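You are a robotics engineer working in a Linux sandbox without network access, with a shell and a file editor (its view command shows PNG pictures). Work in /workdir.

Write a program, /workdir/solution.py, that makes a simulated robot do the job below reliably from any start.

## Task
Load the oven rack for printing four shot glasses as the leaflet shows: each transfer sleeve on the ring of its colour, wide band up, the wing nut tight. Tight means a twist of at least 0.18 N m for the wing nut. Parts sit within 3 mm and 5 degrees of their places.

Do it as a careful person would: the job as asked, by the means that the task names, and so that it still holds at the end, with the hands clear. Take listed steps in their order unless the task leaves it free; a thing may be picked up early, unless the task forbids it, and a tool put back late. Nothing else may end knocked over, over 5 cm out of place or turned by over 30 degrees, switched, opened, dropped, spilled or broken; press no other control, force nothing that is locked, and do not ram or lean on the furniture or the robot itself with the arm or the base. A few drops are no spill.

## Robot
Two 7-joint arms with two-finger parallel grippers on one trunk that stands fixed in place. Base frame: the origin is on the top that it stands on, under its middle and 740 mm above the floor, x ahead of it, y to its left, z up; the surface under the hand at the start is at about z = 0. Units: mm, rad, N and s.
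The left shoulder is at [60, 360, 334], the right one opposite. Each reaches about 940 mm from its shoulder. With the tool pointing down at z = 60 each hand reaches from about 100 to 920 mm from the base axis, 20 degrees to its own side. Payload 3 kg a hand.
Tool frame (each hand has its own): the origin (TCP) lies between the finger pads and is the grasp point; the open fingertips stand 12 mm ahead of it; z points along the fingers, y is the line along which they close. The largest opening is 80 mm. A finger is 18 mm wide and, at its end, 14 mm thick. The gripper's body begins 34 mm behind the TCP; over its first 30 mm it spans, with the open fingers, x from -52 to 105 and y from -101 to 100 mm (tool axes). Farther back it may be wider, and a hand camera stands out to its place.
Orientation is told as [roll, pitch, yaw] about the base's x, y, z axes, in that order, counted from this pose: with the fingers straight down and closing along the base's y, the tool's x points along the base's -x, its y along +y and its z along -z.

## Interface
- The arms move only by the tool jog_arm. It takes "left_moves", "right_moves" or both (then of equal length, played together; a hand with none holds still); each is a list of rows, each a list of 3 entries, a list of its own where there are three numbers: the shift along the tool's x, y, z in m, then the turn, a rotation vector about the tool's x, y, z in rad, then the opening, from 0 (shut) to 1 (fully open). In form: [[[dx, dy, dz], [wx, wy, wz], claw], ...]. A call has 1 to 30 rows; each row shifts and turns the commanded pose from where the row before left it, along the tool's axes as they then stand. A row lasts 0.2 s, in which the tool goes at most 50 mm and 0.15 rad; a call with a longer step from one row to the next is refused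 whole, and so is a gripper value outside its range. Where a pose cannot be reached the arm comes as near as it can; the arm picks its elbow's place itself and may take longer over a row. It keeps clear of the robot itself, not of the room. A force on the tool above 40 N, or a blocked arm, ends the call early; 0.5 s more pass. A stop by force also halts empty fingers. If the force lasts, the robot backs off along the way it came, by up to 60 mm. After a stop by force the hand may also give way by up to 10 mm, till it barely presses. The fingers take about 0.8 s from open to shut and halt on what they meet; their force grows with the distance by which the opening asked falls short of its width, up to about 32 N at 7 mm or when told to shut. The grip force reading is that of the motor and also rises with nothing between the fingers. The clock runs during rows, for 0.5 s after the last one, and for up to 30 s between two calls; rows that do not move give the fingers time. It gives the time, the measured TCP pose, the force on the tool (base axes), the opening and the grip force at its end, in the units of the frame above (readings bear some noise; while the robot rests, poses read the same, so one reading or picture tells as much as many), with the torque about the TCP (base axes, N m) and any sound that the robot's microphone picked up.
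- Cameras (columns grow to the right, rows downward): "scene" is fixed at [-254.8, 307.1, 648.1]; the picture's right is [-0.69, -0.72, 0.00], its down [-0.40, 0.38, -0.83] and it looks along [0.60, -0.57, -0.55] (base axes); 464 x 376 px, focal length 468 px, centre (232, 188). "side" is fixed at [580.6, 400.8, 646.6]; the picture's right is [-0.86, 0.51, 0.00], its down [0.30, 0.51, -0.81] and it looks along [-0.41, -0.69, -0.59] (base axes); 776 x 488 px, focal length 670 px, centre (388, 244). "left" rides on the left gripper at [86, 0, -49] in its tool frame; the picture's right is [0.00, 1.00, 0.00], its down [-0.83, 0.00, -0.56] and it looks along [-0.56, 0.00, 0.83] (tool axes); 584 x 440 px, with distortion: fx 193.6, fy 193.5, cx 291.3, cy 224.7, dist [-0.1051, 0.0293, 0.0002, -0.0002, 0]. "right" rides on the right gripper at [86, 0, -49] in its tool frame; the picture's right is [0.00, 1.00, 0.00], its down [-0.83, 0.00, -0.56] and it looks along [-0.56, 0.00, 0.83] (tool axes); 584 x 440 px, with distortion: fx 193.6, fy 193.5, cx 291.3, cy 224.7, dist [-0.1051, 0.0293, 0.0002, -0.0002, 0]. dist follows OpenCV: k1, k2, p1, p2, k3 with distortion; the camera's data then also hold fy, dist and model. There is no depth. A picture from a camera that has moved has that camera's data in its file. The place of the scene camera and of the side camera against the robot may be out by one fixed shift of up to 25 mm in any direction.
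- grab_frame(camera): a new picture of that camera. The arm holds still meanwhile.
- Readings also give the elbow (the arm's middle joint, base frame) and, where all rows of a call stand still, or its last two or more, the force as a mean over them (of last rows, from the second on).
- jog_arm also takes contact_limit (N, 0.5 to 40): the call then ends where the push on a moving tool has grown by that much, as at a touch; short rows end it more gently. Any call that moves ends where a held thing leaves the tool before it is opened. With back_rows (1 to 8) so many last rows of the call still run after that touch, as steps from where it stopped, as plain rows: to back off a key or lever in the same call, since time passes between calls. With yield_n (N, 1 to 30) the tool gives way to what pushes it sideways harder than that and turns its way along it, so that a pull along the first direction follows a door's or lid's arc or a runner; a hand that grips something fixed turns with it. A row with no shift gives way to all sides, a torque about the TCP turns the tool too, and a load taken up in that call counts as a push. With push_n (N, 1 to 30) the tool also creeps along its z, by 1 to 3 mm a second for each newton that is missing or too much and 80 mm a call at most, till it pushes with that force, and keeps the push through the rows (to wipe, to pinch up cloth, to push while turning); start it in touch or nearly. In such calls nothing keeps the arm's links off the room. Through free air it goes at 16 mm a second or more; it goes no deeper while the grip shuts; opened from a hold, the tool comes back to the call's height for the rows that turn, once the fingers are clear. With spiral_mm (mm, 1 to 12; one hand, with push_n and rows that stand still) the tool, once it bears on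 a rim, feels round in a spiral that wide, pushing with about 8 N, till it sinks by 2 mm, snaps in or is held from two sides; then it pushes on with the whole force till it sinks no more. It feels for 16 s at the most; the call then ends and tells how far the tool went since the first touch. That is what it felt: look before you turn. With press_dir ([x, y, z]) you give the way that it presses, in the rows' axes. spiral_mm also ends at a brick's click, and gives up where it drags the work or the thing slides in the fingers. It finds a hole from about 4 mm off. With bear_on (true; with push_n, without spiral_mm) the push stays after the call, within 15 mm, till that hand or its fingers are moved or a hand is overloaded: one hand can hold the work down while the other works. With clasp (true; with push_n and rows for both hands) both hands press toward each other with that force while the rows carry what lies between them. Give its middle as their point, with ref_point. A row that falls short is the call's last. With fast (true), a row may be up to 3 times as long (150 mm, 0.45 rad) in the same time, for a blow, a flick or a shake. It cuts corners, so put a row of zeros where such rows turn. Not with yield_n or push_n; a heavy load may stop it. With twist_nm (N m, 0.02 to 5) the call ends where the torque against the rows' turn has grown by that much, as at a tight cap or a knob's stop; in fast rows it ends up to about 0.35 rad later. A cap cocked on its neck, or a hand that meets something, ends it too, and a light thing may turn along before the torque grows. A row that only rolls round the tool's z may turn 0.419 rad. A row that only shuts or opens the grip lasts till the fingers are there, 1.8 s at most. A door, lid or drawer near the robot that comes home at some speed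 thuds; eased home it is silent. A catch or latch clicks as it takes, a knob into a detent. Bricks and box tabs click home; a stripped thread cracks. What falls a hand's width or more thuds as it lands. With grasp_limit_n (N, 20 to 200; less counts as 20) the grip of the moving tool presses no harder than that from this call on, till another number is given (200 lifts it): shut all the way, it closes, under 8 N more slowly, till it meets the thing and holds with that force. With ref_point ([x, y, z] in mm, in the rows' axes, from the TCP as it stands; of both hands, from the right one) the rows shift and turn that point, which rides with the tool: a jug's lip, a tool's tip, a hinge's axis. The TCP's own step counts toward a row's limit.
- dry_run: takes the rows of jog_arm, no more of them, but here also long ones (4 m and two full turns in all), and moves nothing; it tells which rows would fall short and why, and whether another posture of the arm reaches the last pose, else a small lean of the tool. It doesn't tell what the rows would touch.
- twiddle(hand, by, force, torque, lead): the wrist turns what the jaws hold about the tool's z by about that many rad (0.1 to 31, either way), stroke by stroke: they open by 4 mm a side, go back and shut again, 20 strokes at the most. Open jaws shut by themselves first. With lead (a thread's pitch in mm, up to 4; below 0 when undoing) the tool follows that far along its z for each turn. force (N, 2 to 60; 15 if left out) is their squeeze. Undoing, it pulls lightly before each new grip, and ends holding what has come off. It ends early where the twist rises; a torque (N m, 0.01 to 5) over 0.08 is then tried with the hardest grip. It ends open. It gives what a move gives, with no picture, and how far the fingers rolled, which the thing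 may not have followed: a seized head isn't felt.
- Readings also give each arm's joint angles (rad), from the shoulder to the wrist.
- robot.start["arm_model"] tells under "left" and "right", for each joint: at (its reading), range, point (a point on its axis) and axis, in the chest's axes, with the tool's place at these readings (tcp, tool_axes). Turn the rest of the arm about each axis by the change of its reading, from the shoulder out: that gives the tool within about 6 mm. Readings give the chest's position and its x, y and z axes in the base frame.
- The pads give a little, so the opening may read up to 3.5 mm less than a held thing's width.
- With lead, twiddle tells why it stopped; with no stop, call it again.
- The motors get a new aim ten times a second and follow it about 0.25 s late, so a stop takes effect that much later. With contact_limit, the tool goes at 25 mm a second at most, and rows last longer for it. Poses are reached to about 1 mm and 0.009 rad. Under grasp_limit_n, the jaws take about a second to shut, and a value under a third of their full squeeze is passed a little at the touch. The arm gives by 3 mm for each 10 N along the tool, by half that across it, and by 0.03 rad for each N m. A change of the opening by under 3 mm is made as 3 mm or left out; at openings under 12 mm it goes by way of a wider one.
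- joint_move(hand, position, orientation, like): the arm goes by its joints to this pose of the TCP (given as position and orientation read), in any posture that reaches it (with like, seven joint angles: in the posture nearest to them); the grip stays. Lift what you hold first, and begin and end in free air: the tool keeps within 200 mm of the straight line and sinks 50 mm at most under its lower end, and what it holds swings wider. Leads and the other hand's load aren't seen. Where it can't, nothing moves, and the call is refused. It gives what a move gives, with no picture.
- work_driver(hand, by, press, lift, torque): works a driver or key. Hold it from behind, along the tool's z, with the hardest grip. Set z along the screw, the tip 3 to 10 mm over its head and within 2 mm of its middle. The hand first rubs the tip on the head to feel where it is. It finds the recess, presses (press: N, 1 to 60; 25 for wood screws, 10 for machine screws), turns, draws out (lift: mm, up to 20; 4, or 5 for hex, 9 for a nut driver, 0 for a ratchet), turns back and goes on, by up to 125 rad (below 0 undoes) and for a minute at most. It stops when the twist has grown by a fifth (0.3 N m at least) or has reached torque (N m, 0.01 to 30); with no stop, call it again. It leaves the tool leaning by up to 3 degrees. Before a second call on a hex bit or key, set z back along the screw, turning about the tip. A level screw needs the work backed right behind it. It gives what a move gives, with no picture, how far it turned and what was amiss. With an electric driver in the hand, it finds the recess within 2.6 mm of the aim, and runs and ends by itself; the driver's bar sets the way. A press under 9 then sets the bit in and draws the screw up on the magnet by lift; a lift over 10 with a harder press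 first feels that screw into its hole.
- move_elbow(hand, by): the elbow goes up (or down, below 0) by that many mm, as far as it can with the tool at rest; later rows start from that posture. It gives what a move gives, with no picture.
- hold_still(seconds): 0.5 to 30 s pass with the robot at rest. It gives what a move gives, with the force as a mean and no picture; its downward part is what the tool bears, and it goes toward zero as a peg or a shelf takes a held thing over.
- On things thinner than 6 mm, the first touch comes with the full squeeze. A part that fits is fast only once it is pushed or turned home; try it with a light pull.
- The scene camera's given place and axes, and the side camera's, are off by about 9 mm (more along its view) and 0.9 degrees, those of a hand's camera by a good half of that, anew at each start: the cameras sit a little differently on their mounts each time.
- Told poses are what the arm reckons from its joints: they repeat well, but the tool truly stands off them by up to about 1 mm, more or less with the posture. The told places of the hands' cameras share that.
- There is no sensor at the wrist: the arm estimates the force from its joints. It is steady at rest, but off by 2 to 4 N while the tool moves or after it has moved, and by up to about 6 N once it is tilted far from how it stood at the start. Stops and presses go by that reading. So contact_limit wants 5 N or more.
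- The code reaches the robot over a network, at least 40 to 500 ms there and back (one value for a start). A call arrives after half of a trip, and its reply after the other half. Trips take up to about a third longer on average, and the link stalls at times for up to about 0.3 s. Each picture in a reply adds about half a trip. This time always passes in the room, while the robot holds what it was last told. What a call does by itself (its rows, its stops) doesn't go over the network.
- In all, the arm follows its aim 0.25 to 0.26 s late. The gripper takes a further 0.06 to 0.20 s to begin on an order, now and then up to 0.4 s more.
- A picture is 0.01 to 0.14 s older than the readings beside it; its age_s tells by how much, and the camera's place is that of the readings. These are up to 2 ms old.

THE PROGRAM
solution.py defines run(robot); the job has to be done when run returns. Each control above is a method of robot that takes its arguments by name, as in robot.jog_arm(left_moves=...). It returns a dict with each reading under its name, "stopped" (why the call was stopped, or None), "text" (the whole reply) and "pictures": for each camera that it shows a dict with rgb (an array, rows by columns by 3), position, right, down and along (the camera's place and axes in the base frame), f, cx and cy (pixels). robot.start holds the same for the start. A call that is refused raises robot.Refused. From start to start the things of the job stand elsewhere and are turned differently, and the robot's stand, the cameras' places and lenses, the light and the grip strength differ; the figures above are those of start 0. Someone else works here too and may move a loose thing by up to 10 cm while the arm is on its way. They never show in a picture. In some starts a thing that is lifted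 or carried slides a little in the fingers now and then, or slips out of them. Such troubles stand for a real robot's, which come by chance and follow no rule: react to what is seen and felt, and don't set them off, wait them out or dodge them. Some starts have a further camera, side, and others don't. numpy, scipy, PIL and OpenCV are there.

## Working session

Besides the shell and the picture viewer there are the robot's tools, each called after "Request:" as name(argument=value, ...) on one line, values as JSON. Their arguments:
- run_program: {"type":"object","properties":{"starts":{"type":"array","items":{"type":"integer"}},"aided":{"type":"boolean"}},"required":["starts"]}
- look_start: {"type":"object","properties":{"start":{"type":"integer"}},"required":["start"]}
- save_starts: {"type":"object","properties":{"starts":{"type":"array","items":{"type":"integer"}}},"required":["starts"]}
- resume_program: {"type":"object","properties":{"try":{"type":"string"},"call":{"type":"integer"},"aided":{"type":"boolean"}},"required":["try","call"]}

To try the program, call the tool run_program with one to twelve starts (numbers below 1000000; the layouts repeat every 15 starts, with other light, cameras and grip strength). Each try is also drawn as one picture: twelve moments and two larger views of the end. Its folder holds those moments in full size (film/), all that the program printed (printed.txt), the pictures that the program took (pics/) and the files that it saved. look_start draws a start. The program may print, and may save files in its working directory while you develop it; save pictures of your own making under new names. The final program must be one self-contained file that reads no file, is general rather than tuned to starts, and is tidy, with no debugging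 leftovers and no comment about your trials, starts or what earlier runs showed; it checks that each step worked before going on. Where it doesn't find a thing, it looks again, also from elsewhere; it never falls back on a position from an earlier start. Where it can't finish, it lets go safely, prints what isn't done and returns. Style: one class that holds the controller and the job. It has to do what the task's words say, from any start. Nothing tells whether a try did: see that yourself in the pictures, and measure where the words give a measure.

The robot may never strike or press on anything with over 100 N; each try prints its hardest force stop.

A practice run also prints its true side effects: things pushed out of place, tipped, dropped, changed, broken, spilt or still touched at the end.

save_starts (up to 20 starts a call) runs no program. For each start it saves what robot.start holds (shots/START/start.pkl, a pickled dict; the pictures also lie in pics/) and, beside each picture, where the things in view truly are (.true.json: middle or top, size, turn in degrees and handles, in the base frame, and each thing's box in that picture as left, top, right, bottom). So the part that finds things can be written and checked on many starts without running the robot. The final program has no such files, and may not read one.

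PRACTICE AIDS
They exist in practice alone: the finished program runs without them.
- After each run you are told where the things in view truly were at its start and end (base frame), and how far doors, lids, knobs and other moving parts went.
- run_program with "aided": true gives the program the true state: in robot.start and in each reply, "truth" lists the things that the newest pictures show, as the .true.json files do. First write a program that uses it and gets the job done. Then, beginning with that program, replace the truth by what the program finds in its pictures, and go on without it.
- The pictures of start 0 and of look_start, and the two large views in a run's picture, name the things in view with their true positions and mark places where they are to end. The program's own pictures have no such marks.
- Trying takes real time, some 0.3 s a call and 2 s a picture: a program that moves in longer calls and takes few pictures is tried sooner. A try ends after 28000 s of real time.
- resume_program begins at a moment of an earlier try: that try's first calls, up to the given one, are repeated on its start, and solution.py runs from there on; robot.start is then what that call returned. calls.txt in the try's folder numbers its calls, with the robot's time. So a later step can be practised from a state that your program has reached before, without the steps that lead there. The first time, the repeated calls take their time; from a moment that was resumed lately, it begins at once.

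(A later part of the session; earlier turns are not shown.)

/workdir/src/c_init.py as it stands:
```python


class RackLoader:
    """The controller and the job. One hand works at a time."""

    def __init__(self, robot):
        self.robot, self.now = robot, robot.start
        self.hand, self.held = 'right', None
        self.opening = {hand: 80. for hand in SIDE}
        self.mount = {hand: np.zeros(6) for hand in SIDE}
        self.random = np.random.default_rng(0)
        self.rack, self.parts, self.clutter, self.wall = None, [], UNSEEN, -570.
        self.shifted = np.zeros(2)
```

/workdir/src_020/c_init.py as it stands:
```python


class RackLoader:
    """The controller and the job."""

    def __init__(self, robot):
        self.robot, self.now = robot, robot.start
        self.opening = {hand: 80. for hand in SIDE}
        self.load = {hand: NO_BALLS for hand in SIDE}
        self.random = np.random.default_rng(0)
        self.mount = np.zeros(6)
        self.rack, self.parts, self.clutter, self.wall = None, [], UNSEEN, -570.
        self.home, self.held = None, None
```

```bash
cd /workdir; cat src/d_move.py
```

```text
    # ---- readings and plain moves ----

    def reading(self, name):
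        return np.array(self.now[f'{self.hand}_{name}'])

    def pose(self):
        return self.reading('position'), Rotation.from_euler('xyz', self.reading('orientation')).as_matrix() @ DOWN

    def other_arm(self):
        """The resting arm and the camera mast as balls."""
        hand = OTHER[self.hand]
        return np.vstack(arm_balls(hand, np.array(self.now[hand + '_joint angles'])) + [MAST])

    def load(self):
        """The held part as balls in the tool's frame."""
        return placed(part_balls(self.held.name), self.held.axes, self.held.foot) if self.held else NO_BALLS

    def jog(self, rows, **options):
        """Plays rows of (shift in mm, turn); False if the call was stopped."""
        claw = min(self.opening[self.hand] / 80, 1.)
        rows = [[(np.asarray(shift) / 1000).tolist(), np.asarray(spin, float).tolist(), claw] for shift, spin in rows]
        self.now = self.robot.jog_arm(**{self.hand + '_moves': rows}, **options)
        return not self.now['stopped']

    def line(self, tcp, axes=None, step=20., **options):
        """Moves the TCP straight to a pose; False if the move was stopped."""
        start, start_axes = self.pose()
        spin = np.zeros(3) if axes is None else Rotation.from_matrix(start_axes.T @ axes).as_rotvec()
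        count = int(np.clip(np.ceil(max(length(tcp - start) / step, length(spin) / .12)), 1, 30))
        steps = [start_axes @ Rotation.from_rotvec(spin * row / count).as_matrix() for row in range(count)]
        return self.jog([((tcp - start) @ at / count, spin / count) for at in steps], **options)

    def roll(self, angle, speed=.39, lead=0., **options):
        """Rolls the tool about its own axis, going along it by lead a turn; gives the angle that it made."""
        before, count = self.reading('joint angles')[6], int(abs(angle) / speed) + 1
        self.jog([(UP * lead * angle / count / (2 * np.pi), UP * angle / count)] * count, **options)
        return SIDE[self.hand] * (self.reading('joint angles')[6] - before)

    def grip(self, opening, **options):
        """Drives the fingers to an opening and returns the width that they reach."""
        self.opening[self.hand] = opening
        self.jog([(np.zeros(3), np.zeros(3))], **options)
        return self.reading('width')

    # ---- planning ----

    def on_rack(self, x, y, z):
        return self.rack.foot + turn(2, self.rack.yaw) @ (x, y, z)

    def posts(self, *left_out):
        """All that stands on the table, as upright posts."""
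        if self.rack is None:
            return self.clutter
        posts = [(*self.on_rack(0, 0, 0)[:2], 6, ROD_TOP)]
        posts += [(*self.on_rack(*peg, 0)[:2], 15.5, PEG_TOP) for peg in PEGS.values()]
        posts += [(*self.on_rack(x, y, 0)[:2], 20, PLATE) for x in np.linspace(-68, 68, 7) for y in (-68, 68)]
        posts += [(*self.on_rack(x, y, 0)[:2], 20, PLATE) for y in np.linspace(-45, 45, 5) for x in (-68, 68)]
        for part in self.parts:
            if not any(part is other for other in left_out):
                balls = placed(part_balls(part.name), part.axes, part.foot)
                posts += [(x, y, radius, z + (radius if z > 2 else 4)) for x, y, z, radius in balls]
        return np.vstack([posts, self.clutter])

    def room_gap(self, balls, posts):
        near = posts[posts[:, 3] > (balls[..., 2] - balls[..., 3]).min() - 40]
        wall = (np.minimum(balls[..., 1] - self.wall, balls[..., 2] + 8) - balls[..., 3]).min(-1)
        return np.minimum(wall, post_gap(balls, near))

    def arm_ease(self, q, posts):
        """How well the links keep off the robot and the room: 1 is ample, 0 touches."""
        links = arm_balls(self.hand, q)
        robot = np.minimum(ball_gap(np.concatenate(links[:3], -2), np.concatenate(links[5:], -2)),
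                           ball_gap(np.concatenate(links[3:], -2), self.other_arm()))
        elbow = self.room_gap(np.concatenate(links[2:5], -2), posts)
        wrist = self.room_gap(np.concatenate(links[5:7], -2), posts)
        return np.minimum.reduce([(robot - 12) / 20, (elbow - 30) / 40, (wrist - 5) / 25])

    def postures(self, points, axes, opening, posts, sweep=0.):
        """For each tool attitude, the ease of a stroke through its points, and the posture at the first.

        sweep: a roll about the tool's z that has to be possible at the last point.
        """
        points = points.transpose(1, 0, 2)
        reach = length(posts[:, :2] - points[0, :, :2].mean(0)) - posts[:, 2]
        fine = np.concatenate([points[:1]] + [np.linspace(a, b, 4)[1:] for a, b in zip(points, points[1:])])
        hand_ease = self.room_gap(placed(hand_balls(self.hand, opening), axes, fine), posts[reach < 260]).min(0) / 8
        ease, best = np.full(len(axes), -1.), np.zeros((len(axes), 7))
        rolls = np.arange(JOINT_LOW[6] + .05, JOINT_HIGH[6], .12)
        branches = [grid.ravel() for grid in np.meshgrid(rolls, [1, -1], [1, -1])]
        for index in np.nonzero(hand_ease > 0)[0]:
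            q, slack = joint_angles(self.hand, points[:, index, None], axes[index], *branches)
            swing = abs(np.diff(q, axis=0)).max((0, 2), initial=0)
            if sweep:
                rolled = q[-1] + np.linspace(0, SIDE[self.hand] * sweep, 9)[:, None, None] * np.eye(7)[6]
                q = np.concatenate([q, rolled])
                slack = np.concatenate([slack, np.minimum(rolled - JOINT_LOW, JOINT_HIGH - rolled).min(-1)])
            valid = (slack.min(0) > .02) & (swing < .8) & (abs(q[0, :, 0]) < 2.2)
            if valid.any():
                q, slack = q[:, valid], slack[:, valid]
                each = np.minimum(slack / .15, self.arm_ease(q, posts[reach < 400])).min(0)
                each = np.minimum(each, min(hand_ease[index], 1.4)) - .04 * length(q[0] - self.reading('joint angles'))
                ease[index], best[index] = each.max(), q[0, each.argmax()]
        return ease, best

    def strokes(self, part, hold, heights, yaws, posts):
        """The best way in to a part's place for each tool yaw: (ease, hover posture, hover place of the foot).

        heights: of the foot at the hover, where it starts straight down, and at the end.
        """
        sort, axes = SORTS[part.name], attitude(yaws, hold.pitch)
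        to_tcp = sort.hold * UP + hold.side * sort.aside * axes[..., 1] - apply(axes, PADS)
        around = posts[length(posts[:, :2] - part.foot[:2]) > 8]
        load = placed(part_balls(part.name), part.axes, np.zeros(3))
        best = None
        for out in (40, 0, 80):
            feet = np.tile([[*part.foot[:2], z] for z in heights], (len(yaws), 1, 1))
            feet[:, 0] += out * heading(yaws)
            ease, q = self.postures(feet + to_tcp[:, None], axes, sort.opening, around)
            gaps = post_gap(placed(load, np.eye(3), np.linspace(feet[:, 1], feet[:, 0], 6)), around)
            ease[gaps.min(0) < np.minimum(gaps[0] - 1, 8)] = -1
            found = [ease, q, feet[:, 0]]
            better = np.nonzero(ease > best[0] + .1)[0] if best else ()
            best = best or found
            for kept, new in zip(best, found):
                kept[list(better)] = new[list(better)]
            if (best[0] > .8).sum() > 3:
                break
        return best

    def plan_transfer(self, part, goal, *left_out):
        """One hold that suits both the part's place and the goal, with the ways in to both; or None."""
        sort, posts, best = SORTS[part.name], self.posts(part, *left_out), None
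        steps = np.arange(24)
        yaws = [end.yaw + steps * np.pi / 12 for end in (part, goal)]
        fits = (steps[:, None] - steps) % (24 // sort.fold) == 0
        if part.name == 'nut':
            fits = (abs(fold(steps[:, None], 12)) <= 2) & (fits | bool(goal.seat))
        heights = [(max(105, 165 - sort.hold), end.foot[2] + 25, end.foot[2]) for end in (part, goal)]
        if goal.seat:
            heights[1] = (max(105, sort.entry + 30), sort.entry + 8, sort.release)
        for rank, pitch in enumerate(np.radians([34, 42, 26, 50, 15, 58, 0, 66])):
            for side in (1, -1) if sort.aside else (0,):
                hold = SimpleNamespace(pitch=pitch, side=side)
                pick = self.strokes(part, hold, heights[0], yaws[0], posts)
                if pick[0].max() <= 0:
                    continue
                place = self.strokes(goal, hold, heights[1], yaws[1], posts)
                worst = np.minimum(pick[0][:, None], place[0])
                both = np.where(fits, worst + .05 * (pick[0][:, None] + place[0]), -9)
                i, j = np.unravel_index(both.argmax(), both.shape)
                hold.ease = worst[i, j] - .04 * rank
                if worst[i, j] > 0 and (best is None or hold.ease > best.ease):
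                    hold.pick, hold.place = [
                        SimpleNamespace(yaw=yaw[k], ease=way[0][k], q=way[1][k], hover=way[2][k])
                        for yaw, way, k in zip(yaws, (pick, place), (i, j))]
                    best = hold
            if best and best.ease > .55 - .04 * rank:
                break
        return best

    def plan_rack_shift(self):
        """A nearby free place for the rack at which the arms reach all of it well."""
        loose = [placed(part_balls(part.name), part.axes, part.foot) for part in self.parts if not part.seat]
        discs = np.vstack([balls[:, [0, 1, 3]] for balls in loose] + [self.clutter[:, :3]])
        pegs = np.array([self.on_rack(*peg, 0)[:2] for peg in PEGS.values()]) - self.rack.foot[:2]

        def gaps(xy):
            beyond = abs((discs[:, :2] - xy) @ turn(2, self.rack.yaw)[:2, :2]) - PLATE_HALF
            return length(np.maximum(beyond, 0)) - discs[:, 2]

        def worth(xy):
            left_arm = np.linspace(SHOULDER[:2] * (1, -1), xy, 80)
            return (min(length(xy + pegs - SHOULDER[:2]).min(), 175) + min(length(left_arm - SHOULDER[:2]).min(), 205)
                    - 2 * max(length(xy - left_arm[0]) - 790, 0) - .2 * length(xy - self.rack.foot[:2]))

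        here, least = self.rack.foot[:2], np.minimum(gaps(self.rack.foot[:2]) - .5, 6)
        grid = np.mgrid[-RACK_PLAY:RACK_PLAY + 1:4, -RACK_PLAY:RACK_PLAY + 1:4].reshape(2, -1).T
        places = [xy for xy in here - self.shifted + grid[length(grid) <= RACK_PLAY]
                  if all((gaps(at) > least).all() for at in np.linspace(here, xy, 4))]
        best = max(places + [here], key=worth)
        return best if worth(best) > worth(here) + 6 else None

    def travel_ease(self, q, posts):
        balls = np.vstack([hand_balls(self.hand, self.opening[self.hand]), self.load()])
        tcp, axes = tool_pose(self.hand, q)
        balls = placed(balls, axes, tcp)
        height = (balls[..., 2] - balls[..., 3]).min(-1)
        return np.minimum.reduce([self.arm_ease(q, posts), self.room_gap(balls, posts) / 25,
                                  (height - 70) / 50, (-axes[..., 2, 2] - .2) * 4])

    def route(self, goal, posts):
        """A few joint-space corners that lead to the goal posture, or None."""
        start = self.reading('joint angles')
        floor = min(.8, self.travel_ease(np.array([start, goal]), posts).min() - .15)

        def free(a, b):
            q = np.linspace(a, b, int(length(b - a) / .04) + 2)
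            if (self.travel_ease(q[::-5], posts) < floor).any():
                return False
            away = np.minimum(length(q - start), length(q - goal))
            return (self.travel_ease(q, posts) >= np.minimum(floor + away, .8)).all()

        if free(start, goal):
            return [goal]
        trees = [[[start]], [[goal]]]
        for attempt in range(1500):
            grown, met = trees[attempt % 2], trees[1 - attempt % 2]
            aim = start + (goal - start) * self.random.random() + self.random.normal(0, .3 + attempt / 600, 7)
            aim = np.clip(aim, JOINT_LOW + .1, JOINT_HIGH - .1)
            branch = min(grown, key=lambda way: length(way[-1] - aim))
            aim = branch[-1] + (aim - branch[-1]) * min(1, .7 / length(aim - branch[-1]))
            if not free(branch[-1], aim):
                continue
            grown.append(branch + [aim])
            facing = min(met, key=lambda way: length(way[-1] - aim))
            if free(aim, facing[-1]):
                way = (grown[-1] + facing[::-1])[::1 - 2 * (attempt % 2)]
                corners, at = [], 0
                while at < len(way) - 1:
                    at = next(to for to in range(len(way) - 1, at, -1) if to == at + 1 or free(way[at], way[to]))
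                    corners.append(way[at])
                return corners
        return None

    def swing(self, goal, depth=0):
        """One straight move in joint space, in halves if the robot will not make it whole."""
        tcp, axes = tool_pose(self.hand, goal)
        try:
            self.now = self.robot.joint_move(hand=self.hand, position=tcp.tolist(), like=goal.tolist(),
                                             orientation=Rotation.from_matrix(axes @ DOWN).as_euler('xyz').tolist())
        except self.robot.Refused:
            middle = (self.reading('joint angles') + goal) / 2
            return depth < 2 and self.swing(middle, depth + 1) and self.swing(goal, depth + 1)
        return not self.now['stopped']

    def travel(self, goal):
        """Takes the arm, with what it holds, to a posture around all that is known."""
        for _ in range(3):
            corners = self.route(goal, self.posts())
            before = self.now
            if corners is not None and all(self.swing(corner) for corner in corners):
                return True
            if self.now is not before and self.now['stopped']:
                break
        return False
```

```bash
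cd /workdir; cat src/c_see.py
```

```text
    # ---- seeing ----

    def look(self):
        """A picture from the hand's camera, with all that is needed to measure in it."""
        picture = self.robot.grab_frame(camera=self.hand)['pictures'][self.hand]
        rgb = cv2.GaussianBlur(picture['rgb'].astype(np.float32), (0, 0), .6)
        shade = np.log(rgb + 20)
        tcp, axes = self.pose()
        finger = FINGER + [0, self.reading('width') / 2, 0, 1.5]
        robot = [placed(np.vstack([finger, finger * [1, -1, 1, 1]]), axes, tcp), self.other_arm()]
        robot += arm_balls(self.hand, self.reading('joint angles'))[:3]
        told = Rotation.from_matrix(np.stack([picture[key] for key in ('right', 'down', 'along')], 1)).as_matrix()
        view = SimpleNamespace(
            rgb=rgb, told=(picture['position'], told), focal=(picture['f'], picture['fy']), dist=picture['dist'],
            centre=(picture['cx'] - .5, picture['cy'] - .5), robot=np.vstack(robot), load=placed(self.load(), axes, tcp),
            floor=np.median(length(shade[2:] - shade[:-2])), grey=np.median(rgb[::4, ::4]),
            white=np.median(chroma(rgb[::4, ::4]), (0, 1)))
        return remount(view, self.mount[self.hand])

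    def views_from(self, stations, origin=(0, 0, 0)):
        """Pictures from those stations (x, y, z, yaw, pitch in degrees) that the hand can get to."""
        views = []
        for x, y, z, yaw, pitch in stations:
            axes = attitude(np.radians(yaw + np.array([0, -12, 12])), np.radians(pitch))
            points = (np.add(origin, (x, y, z)) - axes @ EYE)[:, None]
            ease, q = self.postures(points, axes, self.opening[self.hand], self.posts())
            if ease.max() > .3 and self.travel(q[(ease - [0, .2, .2]).argmax()]):
                views.append(self.look())
        return views

    def blockers(self, *left_out):
        """The balls of all known parts that may hide something."""
        return np.vstack([NO_BALLS] + [placed(part_balls(part.name), part.axes, part.foot) for part in self.parts
                                       if not any(part is other for other in left_out)])

    def refit(self, item, views, reaches=(4, 2.5, 1.5), rise=.001):
        """A copy of a standing thing, moved to where the pictures show it, with the quality of the fit."""
        def stage(view):
            return lambda p: (view, item.foot + p[:3], turn(2, p[3] / 50) @ item.axes)

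        blockers, found = self.blockers(item), copy(item)
        views = sorted((view for view in views if in_sight(view, item.foot[None] + 10 * UP)[0]),
                       key=lambda view: length(view.eye - item.foot))[:8] or views[:1]
        spread = (8, 8, rise, 8 if item.name in ('rack', 'cross', 'nut') else .001)
        fitted, found.quality = match([(item.name, blockers, stage(view)) for view in views], spread, reaches)
        put(found, *stage(None)(fitted)[1:])
        return found

    def spot_rack(self, views):
        """Where the four coloured rings most likely lie."""
        layers = [from_above(view, PLATE) for view in views]
        tint = blend([(chroma(rgb) - view.white, weight) for view, (rgb, weight) in zip(views, layers)])
        rings = {}
        for colour in PEGS:
            like = likeness(tint, colour).astype(np.float32)
            rings[colour] = cv2.filter2D(like, -1, disc(24, 36)) - cv2.filter2D(like, -1, disc(39, 47))
        best = (-1, None)
        for yaw in np.radians(np.arange(0, 360, 2)):
            scores = np.array([np.roll(rings[colour], -np.rint(turn(2, yaw)[:2, :2] @ peg / CELL).astype(int), (0, 1))
                               for colour, peg in PEGS.items()])
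            score = scores.mean(0) + scores.min(0)
            if score.max() > best[0]:
                best = score.max(), thing('rack', next(peaks(score, 1, 0))[0], fold(yaw))
        return best[1]

    def calibrate(self, rack, views):
        """Fits the rack and the camera's seat on the hand together; False if the rings are not borne out."""
        def stage(view, item):
            return lambda p: (remount(view, mount + p[3:]),
                              rack.foot + (*p[:2], 0) + turn(2, p[2] / 100) @ (item.foot - rack.foot),
                              turn(2, p[2] / 100) @ item.axes)

        mount, rack = self.mount[self.hand], copy(rack)
        known = self.rack is not None and length(rack.foot - self.rack.foot) < 10
        items = [rack] + [part for part in self.parts if known and part.seat and part.name in ('wrap', 'cross')]
        fitted, quality = match([(item.name, self.blockers(item), stage(view, item)) for view in views for item in items],
                                [30] * 3 + [10] * 3 + [2] * 3, (8, 6, 4, 3, 2, 1.5, 1.5))
        if quality > .45:
            put(rack, *stage(views[0], rack)(fitted)[1:])
            self.mount[self.hand] = mount + fitted[3:]
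            self.move_rack(rack)
            views[:] = [remount(view, self.mount[self.hand]) for view in views]
        return quality > .45

    def find_rack(self, views):
        return len(views) > 2 and (self.rack and self.calibrate(self.rack, views) or self.calibrate(self.spot_rack(views), views))

    def move_rack(self, rack):
        """Takes over a new place of the rack, for all that sits on it too."""
        for part in self.parts:
            if part.seat:
                change = rack.axes @ self.rack.axes.T
                put(part, rack.foot + change @ (part.foot - self.rack.foot), change @ part.axes)
        self.rack = rack

    def spot_parts(self, views, name, count):
        """Up to so many parts of a sort that stand on the table: by rim and colour, then by their whole outline."""
        layers = [from_above(view, {'cross': 2., 'nut': 12.}.get(name, SORTS[name].height)) for view in views]
        field = blend([(edge_field(rgb, .6 * view.floor), weight) for view, (rgb, weight) in zip(views, layers)])
        inside = cv2.filter2D(blend([(np.dstack([chroma(rgb) - view.white, rgb.mean(2) / view.grey]), weight)
                                     for view, (rgb, weight) in zip(views, layers)]).astype(np.float32),
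                              -1, disc(0, .8 * SORTS[name].radius))
        tint, grey = inside[..., :2], inside[..., 2]
        colours = np.array([likeness(tint, colour) for colour in PEGS])
        suits = {'glass': (grey > .6) & (length(tint) < .25), 'sleeve': colours.max(0) > .3,
                 'nut': likeness(tint, 'brass') > .3}.get(name, (grey < .75) & (length(tint) < .3))
        yaws, scores = np.arange(0, 2 * np.pi / SORTS[name].fold, .08) if name in ('cross', 'nut') else [0.], []
        for yaw in yaws:
            points, tangents = (at @ turn(2, yaw).T for at in outline(name, UP * 1e3 + 1e-3, 5e-4))
            kernel, angle = np.zeros((101, 101, 2), np.float32), 2 * np.arctan2(tangents[:, 1], tangents[:, 0])
            np.add.at(kernel, tuple(np.rint(points[:, :2] / CELL + 50).astype(int).T), -heading(angle)[:, :2] / len(angle))
            scores.append(sum(cv2.filter2D(field[..., k], -1, kernel[..., k]) for k in (0, 1)))
        score, turned = np.max(scores, 0) * (suits & (self.off_rack(table_points(0)) > 5)), np.argmax(scores, 0)
        found = [self.refit(thing(name, foot, yaws[turned[cell]], name == 'sleeve' and list(PEGS)[colours[:, cell[0], cell[1]].argmax()]), views)
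                 for foot, cell in peaks(score, count + 3, 25) if score[cell] > .2]
        kept = []
        for part in sorted(found, key=lambda part: -part.quality):
            if part.quality > .44 and all(length(part.foot - other.foot) > 25 and (not part.colour or part.colour != other.colour)
                                          for other in kept):
                kept.append(part)
        return kept[:count]

    def off_rack(self, points):
        return (abs((points - self.rack.foot) @ self.rack.axes)[..., :2] - PLATE_HALF).max(-1)

    def find_wall(self, views):
        """The first long line on the table beyond the rack and the parts, else a line just beyond them."""
        outermost = min(item.foot[1] for item in self.parts + [self.rack])
        field = blend([(edge_field(rgb, .6 * view.floor), weight)
                       for view in views for rgb, weight in [from_above(view, 0)]])
        places = table_points(0)
        lines = cv2.blur(-field[abs(places[:, 0, 0] - 300) < 220, :, 0].mean(0)[None], (3, 1))[0]
        lines[places[0, :, 1] > outermost - 25] = 0
        return places[0, lines.argmax(), 1] + 3 if lines.max() > .4 else outermost - 45

    def map_clutter(self, views):
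        """Upright posts that cover all else that stands on the table."""
        clouds = [stereo(view, sorted(views, key=lambda other: length(other.eye - view.eye)
                                      + 200 * length(other.axes[:, 2] - view.axes[:, 2]))[1:5]) for view in views]
        sure = [cloud[cKDTree(np.vstack(clouds[:k] + clouds[k + 1:])).query(cloud, 4)[0][:, -1] < 7]
                for k, cloud in enumerate(clouds)]
        points = np.vstack(sure)
        points = points[(points[:, 2] > 12) & (self.off_rack(points) > 14) & (points[:, 1] > self.wall + 25)
                        & (length(points[:, :2] - SHOULDER[:2]) > 130) & (length(points[:, :2] + SHOULDER[:2] * (-1, 1)) > 130)]
        known = self.blockers()
        points = points[(length(points[:, None, :2] - known[:, :2]) - known[:, 3]).min(1, initial=99) > 13]
        points = points[cKDTree(points).query(points, 12)[0][:, -1] < 15]
        points, posts = points[np.argsort(-points[:, 2])], []
        while len(points):
            x, y, z = points[0]
            radius = 6 + z / 16
            posts.append((x, y, radius, z + 3))
            points = points[length(points[:, :2] - (x, y)) > 1.4 * radius]
        return np.reshape(posts, (-1, 4))

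    def survey(self):
        """Finds the rack, the loose parts and all that is in the way, from as many sides as it takes."""
        self.parts = [part for part in self.parts if part.seat]
        self.clutter, views = np.vstack([self.clutter, UNSEEN]), self.views_from(HIGH_STATIONS)
        if not self.find_rack(views):
            views += self.views_from(SPARE_STATIONS)
            if not self.find_rack(views):
                raise Unfinished('the rack is not to be seen')
        high = len(views)
        views += self.views_from(RACK_STATIONS, self.rack.foot)
        self.calibrate(self.rack, views)
        for spare in (SPARE_STATIONS, ()):
            self.parts = [part for part in self.parts if part.seat]
            for name in ('sleeve', 'wrap', 'cross', 'nut', 'glass'):
                self.parts += self.spot_parts(views, name, self.missing(name)) if self.missing(name) else []
            if not any(map(self.missing, SORTS)):
                break
            views += self.views_from(spare)
        for part in self.parts:
            if not part.seat:
                found = self.refit(part, views, (2, 1.5))
                put(part, found.foot, found.axes)
        self.wall = self.find_wall(views)
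        self.clutter = self.map_clutter(views[:high])

    def missing(self, name):
        return len(self.seats(name)) - sum(part.name == name for part in self.parts)
```

```bash
cd /workdir; cat src/e_job.py src/f_tail.py
```

```text
    # ---- handling one part ----

    def carry_to(self, foot, yaw, **options):
        """Moves the hand straight so that its part stands upright at a place; False if it does not get there."""
        axes = turn(2, yaw) @ self.held.axes.T
        tcp = foot - axes @ self.held.foot
        return self.line(tcp, axes, **options) and length(self.pose()[0] - tcp) < 4

    def held_pose(self):
        tcp, axes = self.pose()
        return tcp + axes @ self.held.foot, axes @ self.held.axes

    def hangs(self):
        """Whether the fingers still have their part."""
        return abs(self.reading('width') - SORTS[self.held.name].width) < 3.5

    def measure_held(self, view):
        """Finds how the part sits in the fingers; gives the quality of the fit."""
        held, (tcp, tool), view = self.held, self.pose(), copy(view)
        up, view.load = held.axes[:, 2], NO_BALLS
        frame = np.stack([np.cross((0, 1, 0), up), (0, 1, 0), up], 1)

        def in_hand(p):
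            spin = Rotation.from_rotvec(frame @ p[3:] / 50).as_matrix()
            return PADS + spin @ (held.foot - PADS) + frame @ p[:3], spin @ held.axes

        def stage(p):
            foot, axes = in_hand(p)
            return view, tcp + tool @ foot, tool @ axes

        spread = (2, 1, 1, .5, 1.5, 2 if held.name in ('cross', 'nut') else .001)
        fitted, quality = match([(held.name, NO_BALLS, stage)], spread, (6, 4, 2.5, 1.5, 1.5))
        if quality > .3:
            held.foot, held.axes = in_hand(fitted)
        return quality, fitted

    def sight(self, part):
        """Looks whether a loose part is still about where it was, and takes over its place."""
        found = self.refit(part, [self.look()], (6, 4, 2.5, 1.5))
        if found.quality > .35:
            put(part, found.foot, found.axes)
        return found.quality > .35

    def fetch(self, part, hold):
        """Takes a part from the table; True once it hangs in the fingers at the hover."""
        sort, way, axes = SORTS[part.name], hold.pick, attitude(hold.pick.yaw, hold.pitch)
        if not self.travel(way.q):
            return False
        self.grip(sort.opening)
        grasp = thing(part.name, PADS - (sort.hold * UP + hold.side * sort.aside * axes[:, 1]) @ axes)
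        grasp.axes, start = axes.T @ part.axes, part.yaw

        def reach(height, **options):
            tool = turn(2, part.yaw) @ grasp.axes.T
            tcp = part.foot + height * UP - tool @ grasp.foot
            return self.line(tcp, tool, **options) and length(self.pose()[0] - tcp) < 4

        there = self.sight(part) and reach(25) and self.sight(part) and reach(22) and reach(0, contact_limit=7)
        self.held = grasp
        if there:
            self.grip(sort.squeeze)
            there = self.hangs()
        if not there:
            self.grip(sort.opening)
        foot = self.held_pose()[0]
        self.carry_to(np.array([*foot[:2], max(foot[2], 25)]), part.yaw, step=8.)
        self.carry_to(way.hover, start)
        if there and self.hangs():
            self.parts = [other for other in self.parts if other is not part]
            self.measure_held(self.look())
            return True
        self.held = None
        return False

    def aim(self, seat):
        """Measures the rack and the held part in one picture; gives the place for the part's foot."""
        view = self.look()
        self.measure_held(view)
        rack = self.refit(self.rack, [view], (6, 4, 2.5, 1.5), rise=1)
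        if rack.quality < .4:
            return None
        self.move_rack(rack)
        return self.goal(self.held.name, seat).foot

    def insert(self, seat, yaw):
        """Lowers the held part onto its peg or rod; True once it is down."""
        sort = SORTS[self.held.name]
        for attempt in range(4):
            for _ in range(4):
                foot = self.aim(seat)
                if foot is None or not self.hangs():
                    return False
                above = foot + (sort.entry + 7 - sort.seat) * UP
                now, axes = self.held_pose()
                if length((now - above) * (1, 1, .1)) < .5 and length(axes[:2, 2]) < .02:
                    break
                self.carry_to(above, yaw)
            down = foot + (sort.release - sort.seat) * UP
            self.carry_to(down - 1.5 * UP, yaw, contact_limit=6)
            if self.held_pose()[0][2] < down[2] + 2.5:
                return True
            self.carry_to(above, yaw, step=8.)
        return False

    def stand(self, foot, yaw):
        """Lowers the held part onto the table; True once it is down."""
        self.measure_held(self.look())
        self.carry_to(foot + 25 * UP, yaw)
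        self.carry_to(foot - UP, yaw, contact_limit=6)
        return self.held_pose()[0][2] < 5

    def deliver(self, part, goal, way, yaw):
        """Takes the held part to a place, lets go of it there and draws back; True if it is seen there."""
        sort = SORTS[part.name]
        if not (self.travel(way.q) and self.hangs()):
            return False
        down = self.insert(goal.seat, yaw) if goal.seat else self.stand(goal.foot, yaw)
        foot = self.held_pose()[0]
        if down:
            self.grip(sort.opening)
        self.carry_to(np.array([*foot[:2], max(foot[2], min(foot[2] + 25, way.hover[2]), bool(goal.seat) * (sort.entry + 8))]), yaw)
        self.carry_to(way.hover, yaw)
        if not down:
            return False
        self.held, part.seat = None, goal.seat
        put(part, np.array([*foot[:2], goal.foot[2]]), turn(2, yaw))
        self.parts.append(part)
        return self.refit(part, [self.look()]).quality > .3

    def transfer(self, part, goal, hold):
        """Takes a part to a place on the rack or on the table, else back; True if it is seen at the goal."""
        yaw, source = hold.place.yaw + part.yaw - hold.pick.yaw, copy(part)
        if part.name == 'cross':
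            yaw = yaw - fold(yaw - goal.yaw, np.pi / 2)
        if self.fetch(part, hold) and self.deliver(part, goal, hold.place, yaw):
            return True
        if self.held and self.hangs():
            self.deliver(part, source, hold.pick, source.yaw)
        if self.held and self.hangs():
            raise Unfinished(f'a {part.name} could not be put down')
        self.held = None
        self.grip(SORTS[part.name].opening)
        return False

    def relay(self, part, goal, least):
        """A free spot from where a part can be taken in a better hold, and the hold to get it there; or None."""
        spots = table_points(0, 10).reshape(-1, 3)
        spots = spots[(abs(length((spots - SHOULDER)[:, :2]) - 330) < 90) & (self.off_rack(spots) > 45) & (spots[:, 0] > 150)]
        room = self.room_gap(np.hstack([spots + 40 * UP, np.zeros((len(spots), 1))])[:, None], self.posts(part))
        for spot in spots[np.argsort(-room)][:12:2]:
            stop = thing(part.name, spot, np.arctan2(*(spot - SHOULDER)[1::-1]))
            first = self.plan_transfer(part, stop)
            if first and first.ease > least:
                second = self.plan_transfer(stop, goal, part)
                if second and second.ease > least:
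                    return stop, first
        return None

    def shift_rack(self, to):
        """Lifts the rack a little by its rod and stands it at a place close by; True if it is seen afterwards."""
        yaws, best = np.arange(24) * np.pi / 12, (.15,)
        posts = self.posts()
        posts = posts[length(posts[:, :2] - self.rack.foot[:2]) > 8]
        for pitch in np.radians([34, 26, 42, 50]):
            axes = attitude(yaws, pitch)
            pads = np.array([(*self.rack.foot[:2], 150), (*self.rack.foot[:2], ROD_HOLD), (*to, ROD_HOLD), (*to, 150)])
            ease, q = self.postures(pads - apply(axes, PADS)[:, None], axes, 30, posts)
            best = max(best, (ease.max(), axes[ease.argmax()], q[ease.argmax()]), key=lambda option: option[0])
        if len(best) == 1 or not self.travel(best[2]):
            return True
        self.grip(30)
        if not self.sight_rack():
            return False
        start, there, lead = self.rack.foot, np.array([*to, 0.]), ROD_HOLD * UP - best[1] @ PADS
        if self.line(start + lead + 30 * UP, best[1]) and self.line(start + lead, best[1], contact_limit=7):
            self.grip(0, grasp_limit_n=20)
            if self.grip(0, grasp_limit_n=200) > 4:
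                self.line(start + lead + 7 * UP, step=3.)
                self.line(there + lead + 7 * UP, step=4.)
                self.line(there + lead - UP, step=2.)
            self.grip(30)
        foot = (self.pose()[0] - lead) * (1, 1, 0)
        self.line(foot + lead + 45 * UP, best[1])
        self.shifted = self.shifted + (foot - start)[:2]
        self.move_rack(thing('rack', foot, self.rack.yaw))
        return self.sight_rack()

    def sight_rack(self):
        rack = self.refit(self.rack, [self.look()], (8, 6, 4, 2.5, 1.5))
        if rack.quality > .4:
            self.move_rack(rack)
        return rack.quality > .4

    # ---- the wing nut ----

    def twist(self, count):
        """The torque against tightening, as the mean of several readings at rest."""
        readings = []
        for _ in range(count):
            self.now = self.robot.hold_still(seconds=.5)
            readings.append(self.reading('wrist_torque')[2])
        return np.mean(readings)

    def plan_turning(self, nut):
        """The yaw and posture above the nut from which the hand, pointing down, can roll by half a turn."""
        yaws = np.arange(24) * np.pi / 12
        points = np.tile(nut.foot + np.outer([75, 16, 8], UP), (len(yaws), 1, 1))
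        posts = self.posts(nut)
        ease, q = self.postures(points, attitude(yaws, 0), 56, posts[length(posts[:, :2] - nut.foot[:2]) > 8], np.pi + .1)
        return SimpleNamespace(ease=ease.max(), q=q[ease.argmax()], yaw=yaws[ease.argmax()])

    def run_down(self, spare, slack):
        """Turns the nut by half turns until it holds the twist. spare: the roll that is left for the first stroke."""
        for _ in range(20):
            if self.grip(0) < 10:
                break
            twist = 0
            while spare > .06 and twist < TIGHT:
                lead = THREAD_PITCH * (self.pose()[0][2] > NUT_SEAT + 15)
                spare -= self.roll(spare, .13, lead, twist_nm=.25) if twist < .15 else self.roll(min(spare, .08), .05)
                twist = self.twist(3) - slack
                if twist > .15:
                    twist = self.twist(10) - slack
            self.grip(56)
            if twist >= TIGHT and twist + slack - self.twist(10) > .8 * TIGHT:
                return True
            spare -= self.roll(-np.pi)
        self.grip(56)
        return False

    def tighten(self):
        """Tightens the wing nut with the left hand, which has the room to roll above it."""
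        nut = next(part for part in self.parts if part.name == 'nut')
        if not self.travel(AWAY):
            raise Unfinished('the right arm cannot make room at the nut')
        self.hand = 'left'
        way = self.plan_turning(nut)
        if way.ease <= 0 or not self.travel(way.q):
            raise Unfinished('the hand has no way to turn the nut')
        self.grip(56)
        views = [self.look()]
        for _ in range(2):
            self.roll(np.pi / 2)
            views.append(self.look())
        slack = self.twist(10)
        if not self.find_rack(views):
            raise Unfinished('the rack is not to be seen from the left hand')
        found = self.refit(nut, views, rise=3)
        spare = (found.yaw - way.yaw) % np.pi
        self.roll(-spare)
        tcp, axes = self.on_rack(0, 0, nut.foot[2] + 16), attitude(way.yaw + spare - np.pi, 0)
        there = self.line(tcp + 25 * UP, axes) and self.line(tcp, axes, contact_limit=7)
        tight = there and self.run_down(spare, slack)
        self.line(self.pose()[0] + 70 * UP)
        self.refit(nut, [self.look()], rise=5)
        self.travel(PARKED)
        self.hand = 'right'
        if not tight:
            raise Unfinished('the wing nut is not tight')

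    # ---- the job ----

    def seats(self, name):
        """The places of a sort on the rack, the nearest to the arm first."""
        if name in ('cross', 'nut'):
            return ['rod']
        return sorted(PEGS, key=lambda colour: length((self.on_rack(*PEGS[colour], 0) - SHOULDER)[:2]))

    def goal(self, name, seat):
        return thing(name, self.on_rack(*PEGS.get(seat, (0, 0)), SORTS[name].seat),
                     self.rack.yaw + np.pi / 4 * (name == 'cross'), seat=seat)

    def load_next(self, name, seats):
        """Loads whichever part of a sort is handiest for one of the open seats; False if things are not as thought."""
        loose = sorted((part for part in self.parts if part.name == name and not part.seat),
                       key=lambda part: -length((part.foot - SHOULDER)[:2]))
        pairs = [(part, self.goal(name, seat)) for seat in seats for part in loose if part.colour in (False, seat)]
        if not pairs:
            raise Unfinished(f'a {name} is not to be seen')
        options = []
        for part, goal in pairs if name == 'sleeve' else pairs[:len(loose)]:
            hold = self.plan_transfer(part, goal)
            options.append((hold.ease if hold else -1, part, goal, hold))
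            if options[-1][0] > .5:
                break
        ease, part, goal, hold = max(options, key=lambda option: option[0])
        goal, hold = ease < .25 and self.relay(part, goal, max(ease + .15, 0)) or (goal, hold)
        if not hold:
            raise Unfinished(f'the hand has no way to take a {name} to the rack')
        return self.transfer(part, goal, hold)

    def load_all(self, name):
        """One step of the leaflet."""
        to = self.plan_rack_shift() if name != 'nut' else None
        if to is not None and not self.shift_rack(to):
            self.survey()
        for _ in range(12):
            taken = [part.seat for part in self.parts if part.name == name]
            seats = [seat for seat in self.seats(name) if seat not in taken]
            if not seats:
                self.views_from(RACK_STATIONS, self.rack.foot + 30 * UP)
                return
            if not self.load_next(name, seats):
                self.survey()
        raise Unfinished(f'not every {name} would go on the rack')

    def run(self):
        for self.hand in ('right', 'left'):
            tcp = self.pose()[0]
            self.line(np.array([*tcp[:2], max(tcp[2], 380)]))
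        self.travel(PARKED)
        self.hand = 'right'
        self.survey()
        for name in SORTS:
            self.load_all(name)
        self.tighten()
        self.views_from(RACK_STATIONS, self.rack.foot + 40 * UP)
        self.travel(PARKED)


def run(robot):
    RackLoader(robot).run()
```

```bash
cd /workdir; ls dev runs; cat dev/build.py dev/hook.py dev/tr.py dev/st.py
```

```text
dev:
base.py
base2.py
body.py
build.py
data.py
dbg1.py
dbg2.py
dry.py
dry2.py
ev0.py
ev1.py
ev2.py
feas.py
fit0.py
hook.py
kin.py
m1.py
mkx.py
mont.py
nutfit.py
off.py
plan0.py
plan1.py
reach.py
reach2.py
show.py
st.py
t1.py
t2.py
tr.py
v1.py
v2.py
v3.py
v4.py
v5.py
v6.py
v7.py
v8.py
vis0.py
voff.py
x1.py
x10.py
x2.py
x3.py
x4.py
x5.py
x6.py
x7.py
x8.py
x9.py
xbase.py

runs:
002_start1
003_start0
004_start6
005_start0
006_start0
007_start0
008_start0
009_start0
010_start0
011_start0
012_start0
013_start0
014_start0
015_start0
016_start0
016_start11
017_start1
017_start2
017_start3
017_start4
017_start5
017_start6
017_start7
018_start10
018_start12
018_start13
018_start14
018_start8
018_start9
019_start0
019_start11
020_start1
021_start0
021_start3
021_start6
022_start0
023_start0
import sys
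R=lambda f:open('/workdir/src/'+f).read()
def source(): return ''.join(map(R,['a_head.py','b_math.py','b_see.py','c_init.py','d_move.py','c_see.py','e_job.py','f_tail.py']))
if __name__=='__main__':
    s=source()
    if 'final' not in sys.argv: s+=open('/workdir/dev/hook.py').read()
    if 'resume' in sys.argv:
        import pickle,base64,re
        run,n,code=sys.argv[2],int(sys.argv[3]),open(sys.argv[4]).read()
        L=pickle.load(open('/workdir/runs/%s/log.pkl'%run,'rb')); e=[e for e in L if e['n']<=n][-1]
        T=open('/workdir/runs/%s/trace.txt'%run).read(); extra=T[:T.index('#%d '%n)].count('REFUSED') if run<'022' else 0
        print('state of call',e['n'],e['stack'],'-> resume at call',n+extra)
        s=s.replace('RESUME = None','RESUME = %r'%((base64.b64encode(pickle.dumps(e['state'])),n+extra,code),))
    compile(s,'solution.py','exec'); open('/workdir/solution.py','w').write(s); print(len(s.split('\n')),'lines')


# ---------- development hook ----------
import pickle, time, builtins, traceback, copy as _copy
np.set_printoptions(precision=2, suppress=True, linewidth=240)
_T = open('trace.txt', 'w')
def say(*a): builtins.print(*a, file=_T, flush=True)
def _brief(o):
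    if isinstance(o, SimpleNamespace):
        if hasattr(o, 'rgb'): return 'view'
        if hasattr(o, 'name'): return '<%s%s %s y%.0f%s%s%s>' % (o.name, ':' + o.colour if getattr(o, 'colour', 0) else '', o.foot, np.degrees(o.yaw), ' tilt%.1f' % np.degrees(np.arccos(min(o.axes[2, 2], 1))) if o.axes[2, 2] < .99999 else '', ' q%.2f' % o.quality if hasattr(o, 'quality') else '', ' @' + o.seat if o.seat else '')
        return '{' + ' '.join('%s=%s' % (k, _brief(v)) for k, v in vars(o).items() if k not in ('q',)) + '}'
    if isinstance(o, (list, tuple)): return '[' + ' '.join(map(_brief, o)) + ']' if len(o) < 6 else '[%d]' % len(o)
    if isinstance(o, np.ndarray): return str(o) if o.size < 10 and o.ndim < 2 else 'arr%s' % (o.shape,)
    if isinstance(o, (float, np.floating)): return '%.2f' % o
    return str(o)
class Rec:
    def __init__(s, r): s.r = r; s.Refused = r.Refused; s.start = r.start; s.n = 0; s.log = []; s.last = 'right'; s.seen = {}; s.truth = []; s.sounds = []
    def __getattr__(s, name):
        def f(**k):
            try: o = getattr(s.r, name)(**k)
            except s.r.Refused as e:
                s.n += 1; say('      REFUSED', name, k.get('position'), str(e)[:160]); raise
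            s.n += 1
            if name == 'grab_frame':
                c = s.ctl; s.truth = o.get('truth') or []
                s.log.append(dict(n=s.n, picture=o['pictures'][k['camera']], now={a: b for a, b in c.now.items() if a != 'pictures'}, truth=s.truth, stack=list(STACK),
                                  state=_copy.deepcopy({a: b for a, b in vars(c).items() if a not in ('robot', 'now')})))
                say('      #%d pic [%d]' % (s.n, len(s.log) - 1))
                for t in s.truth:
                    old = s.seen.setdefault(t['name'], [])
                    if not any(length(np.subtract(t['centre'], p[0])) < 1.8 and abs(t['tilt'] - p[1]) < 2 for p in old):
                        if len(s.log) > 8: say('        TRUTH', t['name'], t['centre'], 'yaw', t['yaw'], 'tilt', t['tilt'], t['foot_top_z'])
                        old.append((t['centre'], t['tilt']))
            else:
                if name == 'dry_run': say('      dry', o.get('text')); return o
                h = k.get('hand') or ('left' if 'left_moves' in k else 'right' if 'right_moves' in k else s.last); s.last = h
                ex = {a: b for a, b in k.items() if a not in ('left_moves', 'right_moves', 'hand', 'position', 'orientation', 'like')}
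                more = {a: b for a, b in o.items() if not a.startswith(('left', 'right', 'chest', 'stop')) and a not in ('t', 'stopped', 'text', 'pictures', 'truth')}
                say('      #%d %s %s t%.0f' % (s.n, name[:5], h[0], o['t']), o[h + '_position'], np.degrees(o[h + '_orientation']).round().astype(int).tolist(), 'F', o[h + '_force'], 'Tz', o[h + '_wrist_torque'][2], 'w', o[h + '_width'], o[h + '_finger_force'],
                    *(['q', np.round(o[h + '_joint angles'], 1).tolist()] if 'like' in k else []), ex or '', ('STOP ' + str(o['stopped'])[:150]) if o['stopped'] else '', more or '')
            return o
        return f
STACK = []
def _wrap(name, fn):
    def g(self, *a, **k):
        if name in LOUD: say('%s> %s %s' % (' ' * len(STACK), name, ' '.join(map(_brief, a))))
        STACK.append(name); t = time.time()
        try: r = fn(self, *a, **k)
        finally: STACK.pop()
        if not (name == 'refit' and ('survey' in STACK or 'unchanged' in STACK)): say('%s< %s %s = %s%s' % (' ' * len(STACK), name, '' if name in LOUD else ' '.join(map(_brief, a)), _brief(r), ' (%.0fs)' % (time.time() - t) if time.time() - t > 3 else ''))
        return r
    return g
MUTE = set('reading other_arm load roll pose joints jog line grip on_rack posts room_gap arm_ease postures strokes travel_ease route swing travel look blockers off_rack missing seats move_rack goal run tool_for stroke_points carry_to hangs held_pose'.split())
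LOUD = set('survey transfer fetch insert deliver tighten shift_rack relay set_down inspect'.split())
for _n, _f in list(vars(RackLoader).items()):
    if callable(_f) and not _n.startswith('_') and _n not in MUTE: setattr(RackLoader, _n, _wrap(_n, _f))
RESUME = None
def run(robot):
    rec = Rec(robot); x = rec.ctl = RackLoader(rec); t = time.time()
    try:
        if RESUME:
            import base64; vars(x).update(pickle.loads(base64.b64decode(RESUME[0]))); rec.n = RESUME[1]; exec(RESUME[2], globals(), dict(x=x, rec=rec))
        else: x.run()
    except Exception: say(traceback.format_exc()); raise
    finally:
        say('END real %.0f s, robot %.0f s, %d calls, %d pics' % (time.time() - t, x.now['t'], rec.n, len(rec.log)))
        pickle.dump(rec.log, open('log.pkl', 'wb')); pickle.dump({a: b for a, b in vars(x).items() if a not in ('robot', 'now')}, open('state.pkl', 'wb'))
import sys,re
# compact view of a trace: tr.py run [from-call] [to-call] [all]
f=sys.argv[1]; a=int(sys.argv[2]) if len(sys.argv)>2 else 0; b=int(sys.argv[3]) if len(sys.argv)>3 else 9999; full='all' in sys.argv
n=0
for l in open('/workdir/runs/%s/trace.txt'%f):
    m=re.match(r'\s*#(\d+)',l)
    if m: n=int(m.group(1))
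    if not a<=n<=b: continue
    if not full:
        if m and 'STOP' not in l: continue
        if re.match(r'\s*(< (sight|aim|release|transfer|load_next|plan_transfer)|> (fetch|release|insert))',l) and 'False' not in l and 'None' not in l.split('=')[-1][:6]: continue
        if 'load_next' in l or 'TRUTH' in l and 'box' in l: continue
    l=re.sub(r'\s+',' ',l).replace('[ ','[').replace(' ]',']').replace('stopped in row','row').replace('the force on the tool changed by as much as was','contact').replace('[view] [6 4 2.50 1.50] ','')
    if 'refit' in l and not full: l=re.sub(r'< refit <.*?> .*?=','refit',l)
    print(l[:170])
import sys,pickle,time; sys.path.insert(0,'/workdir/dev')
import build; exec(build.source())
np.set_printoptions(precision=2,suppress=True,linewidth=220)
def log(run): return pickle.load(open('/workdir/runs/%s/log.pkl'%run,'rb'))
def at(run,k=None,L=None):
    x=RackLoader.__new__(RackLoader); L=L or log(run)
    e=L[-1 if k is None else k]; vars(x).update(pickle.load(open('/workdir/runs/%s/state.pkl'%run,'rb')) if k is None else e['state']); x.now=e['now']
    return x
def view_of(x,e):
    x.now=e['now']; x.robot=SimpleNamespace(grab_frame=lambda camera:{'pictures':{camera:e['picture']}}); return x.look()
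def drawmap(x,out,s=1.1):
    im=np.full((int(800*s),int(860*s),3),255,np.uint8); P=lambda p:(int((80-p[1])*s),int((760-p[0])*s))
    for p in sorted(x.posts(),key=lambda p:p[3]):
        c=cv2.applyColorMap(np.uint8([[min(p[3],255)]]),cv2.COLORMAP_JET)[0,0]; cv2.circle(im,P(p),int(p[2]*s),tuple(map(int,c)),-1)
    for v in range(0,800,100): cv2.putText(im,str(v),P((v,75)),0,.4,(0,0,0)); cv2.putText(im,str(-v),P((-20,-v)),0,.4,(0,0,0))
    cv2.line(im,P((0,x.wall)),P((760,x.wall)),(0,0,0)); 
    for p in x.parts: cv2.putText(im,p.name,P(p.foot),0,.4,(0,0,0))
    cv2.imwrite(out,im)
```

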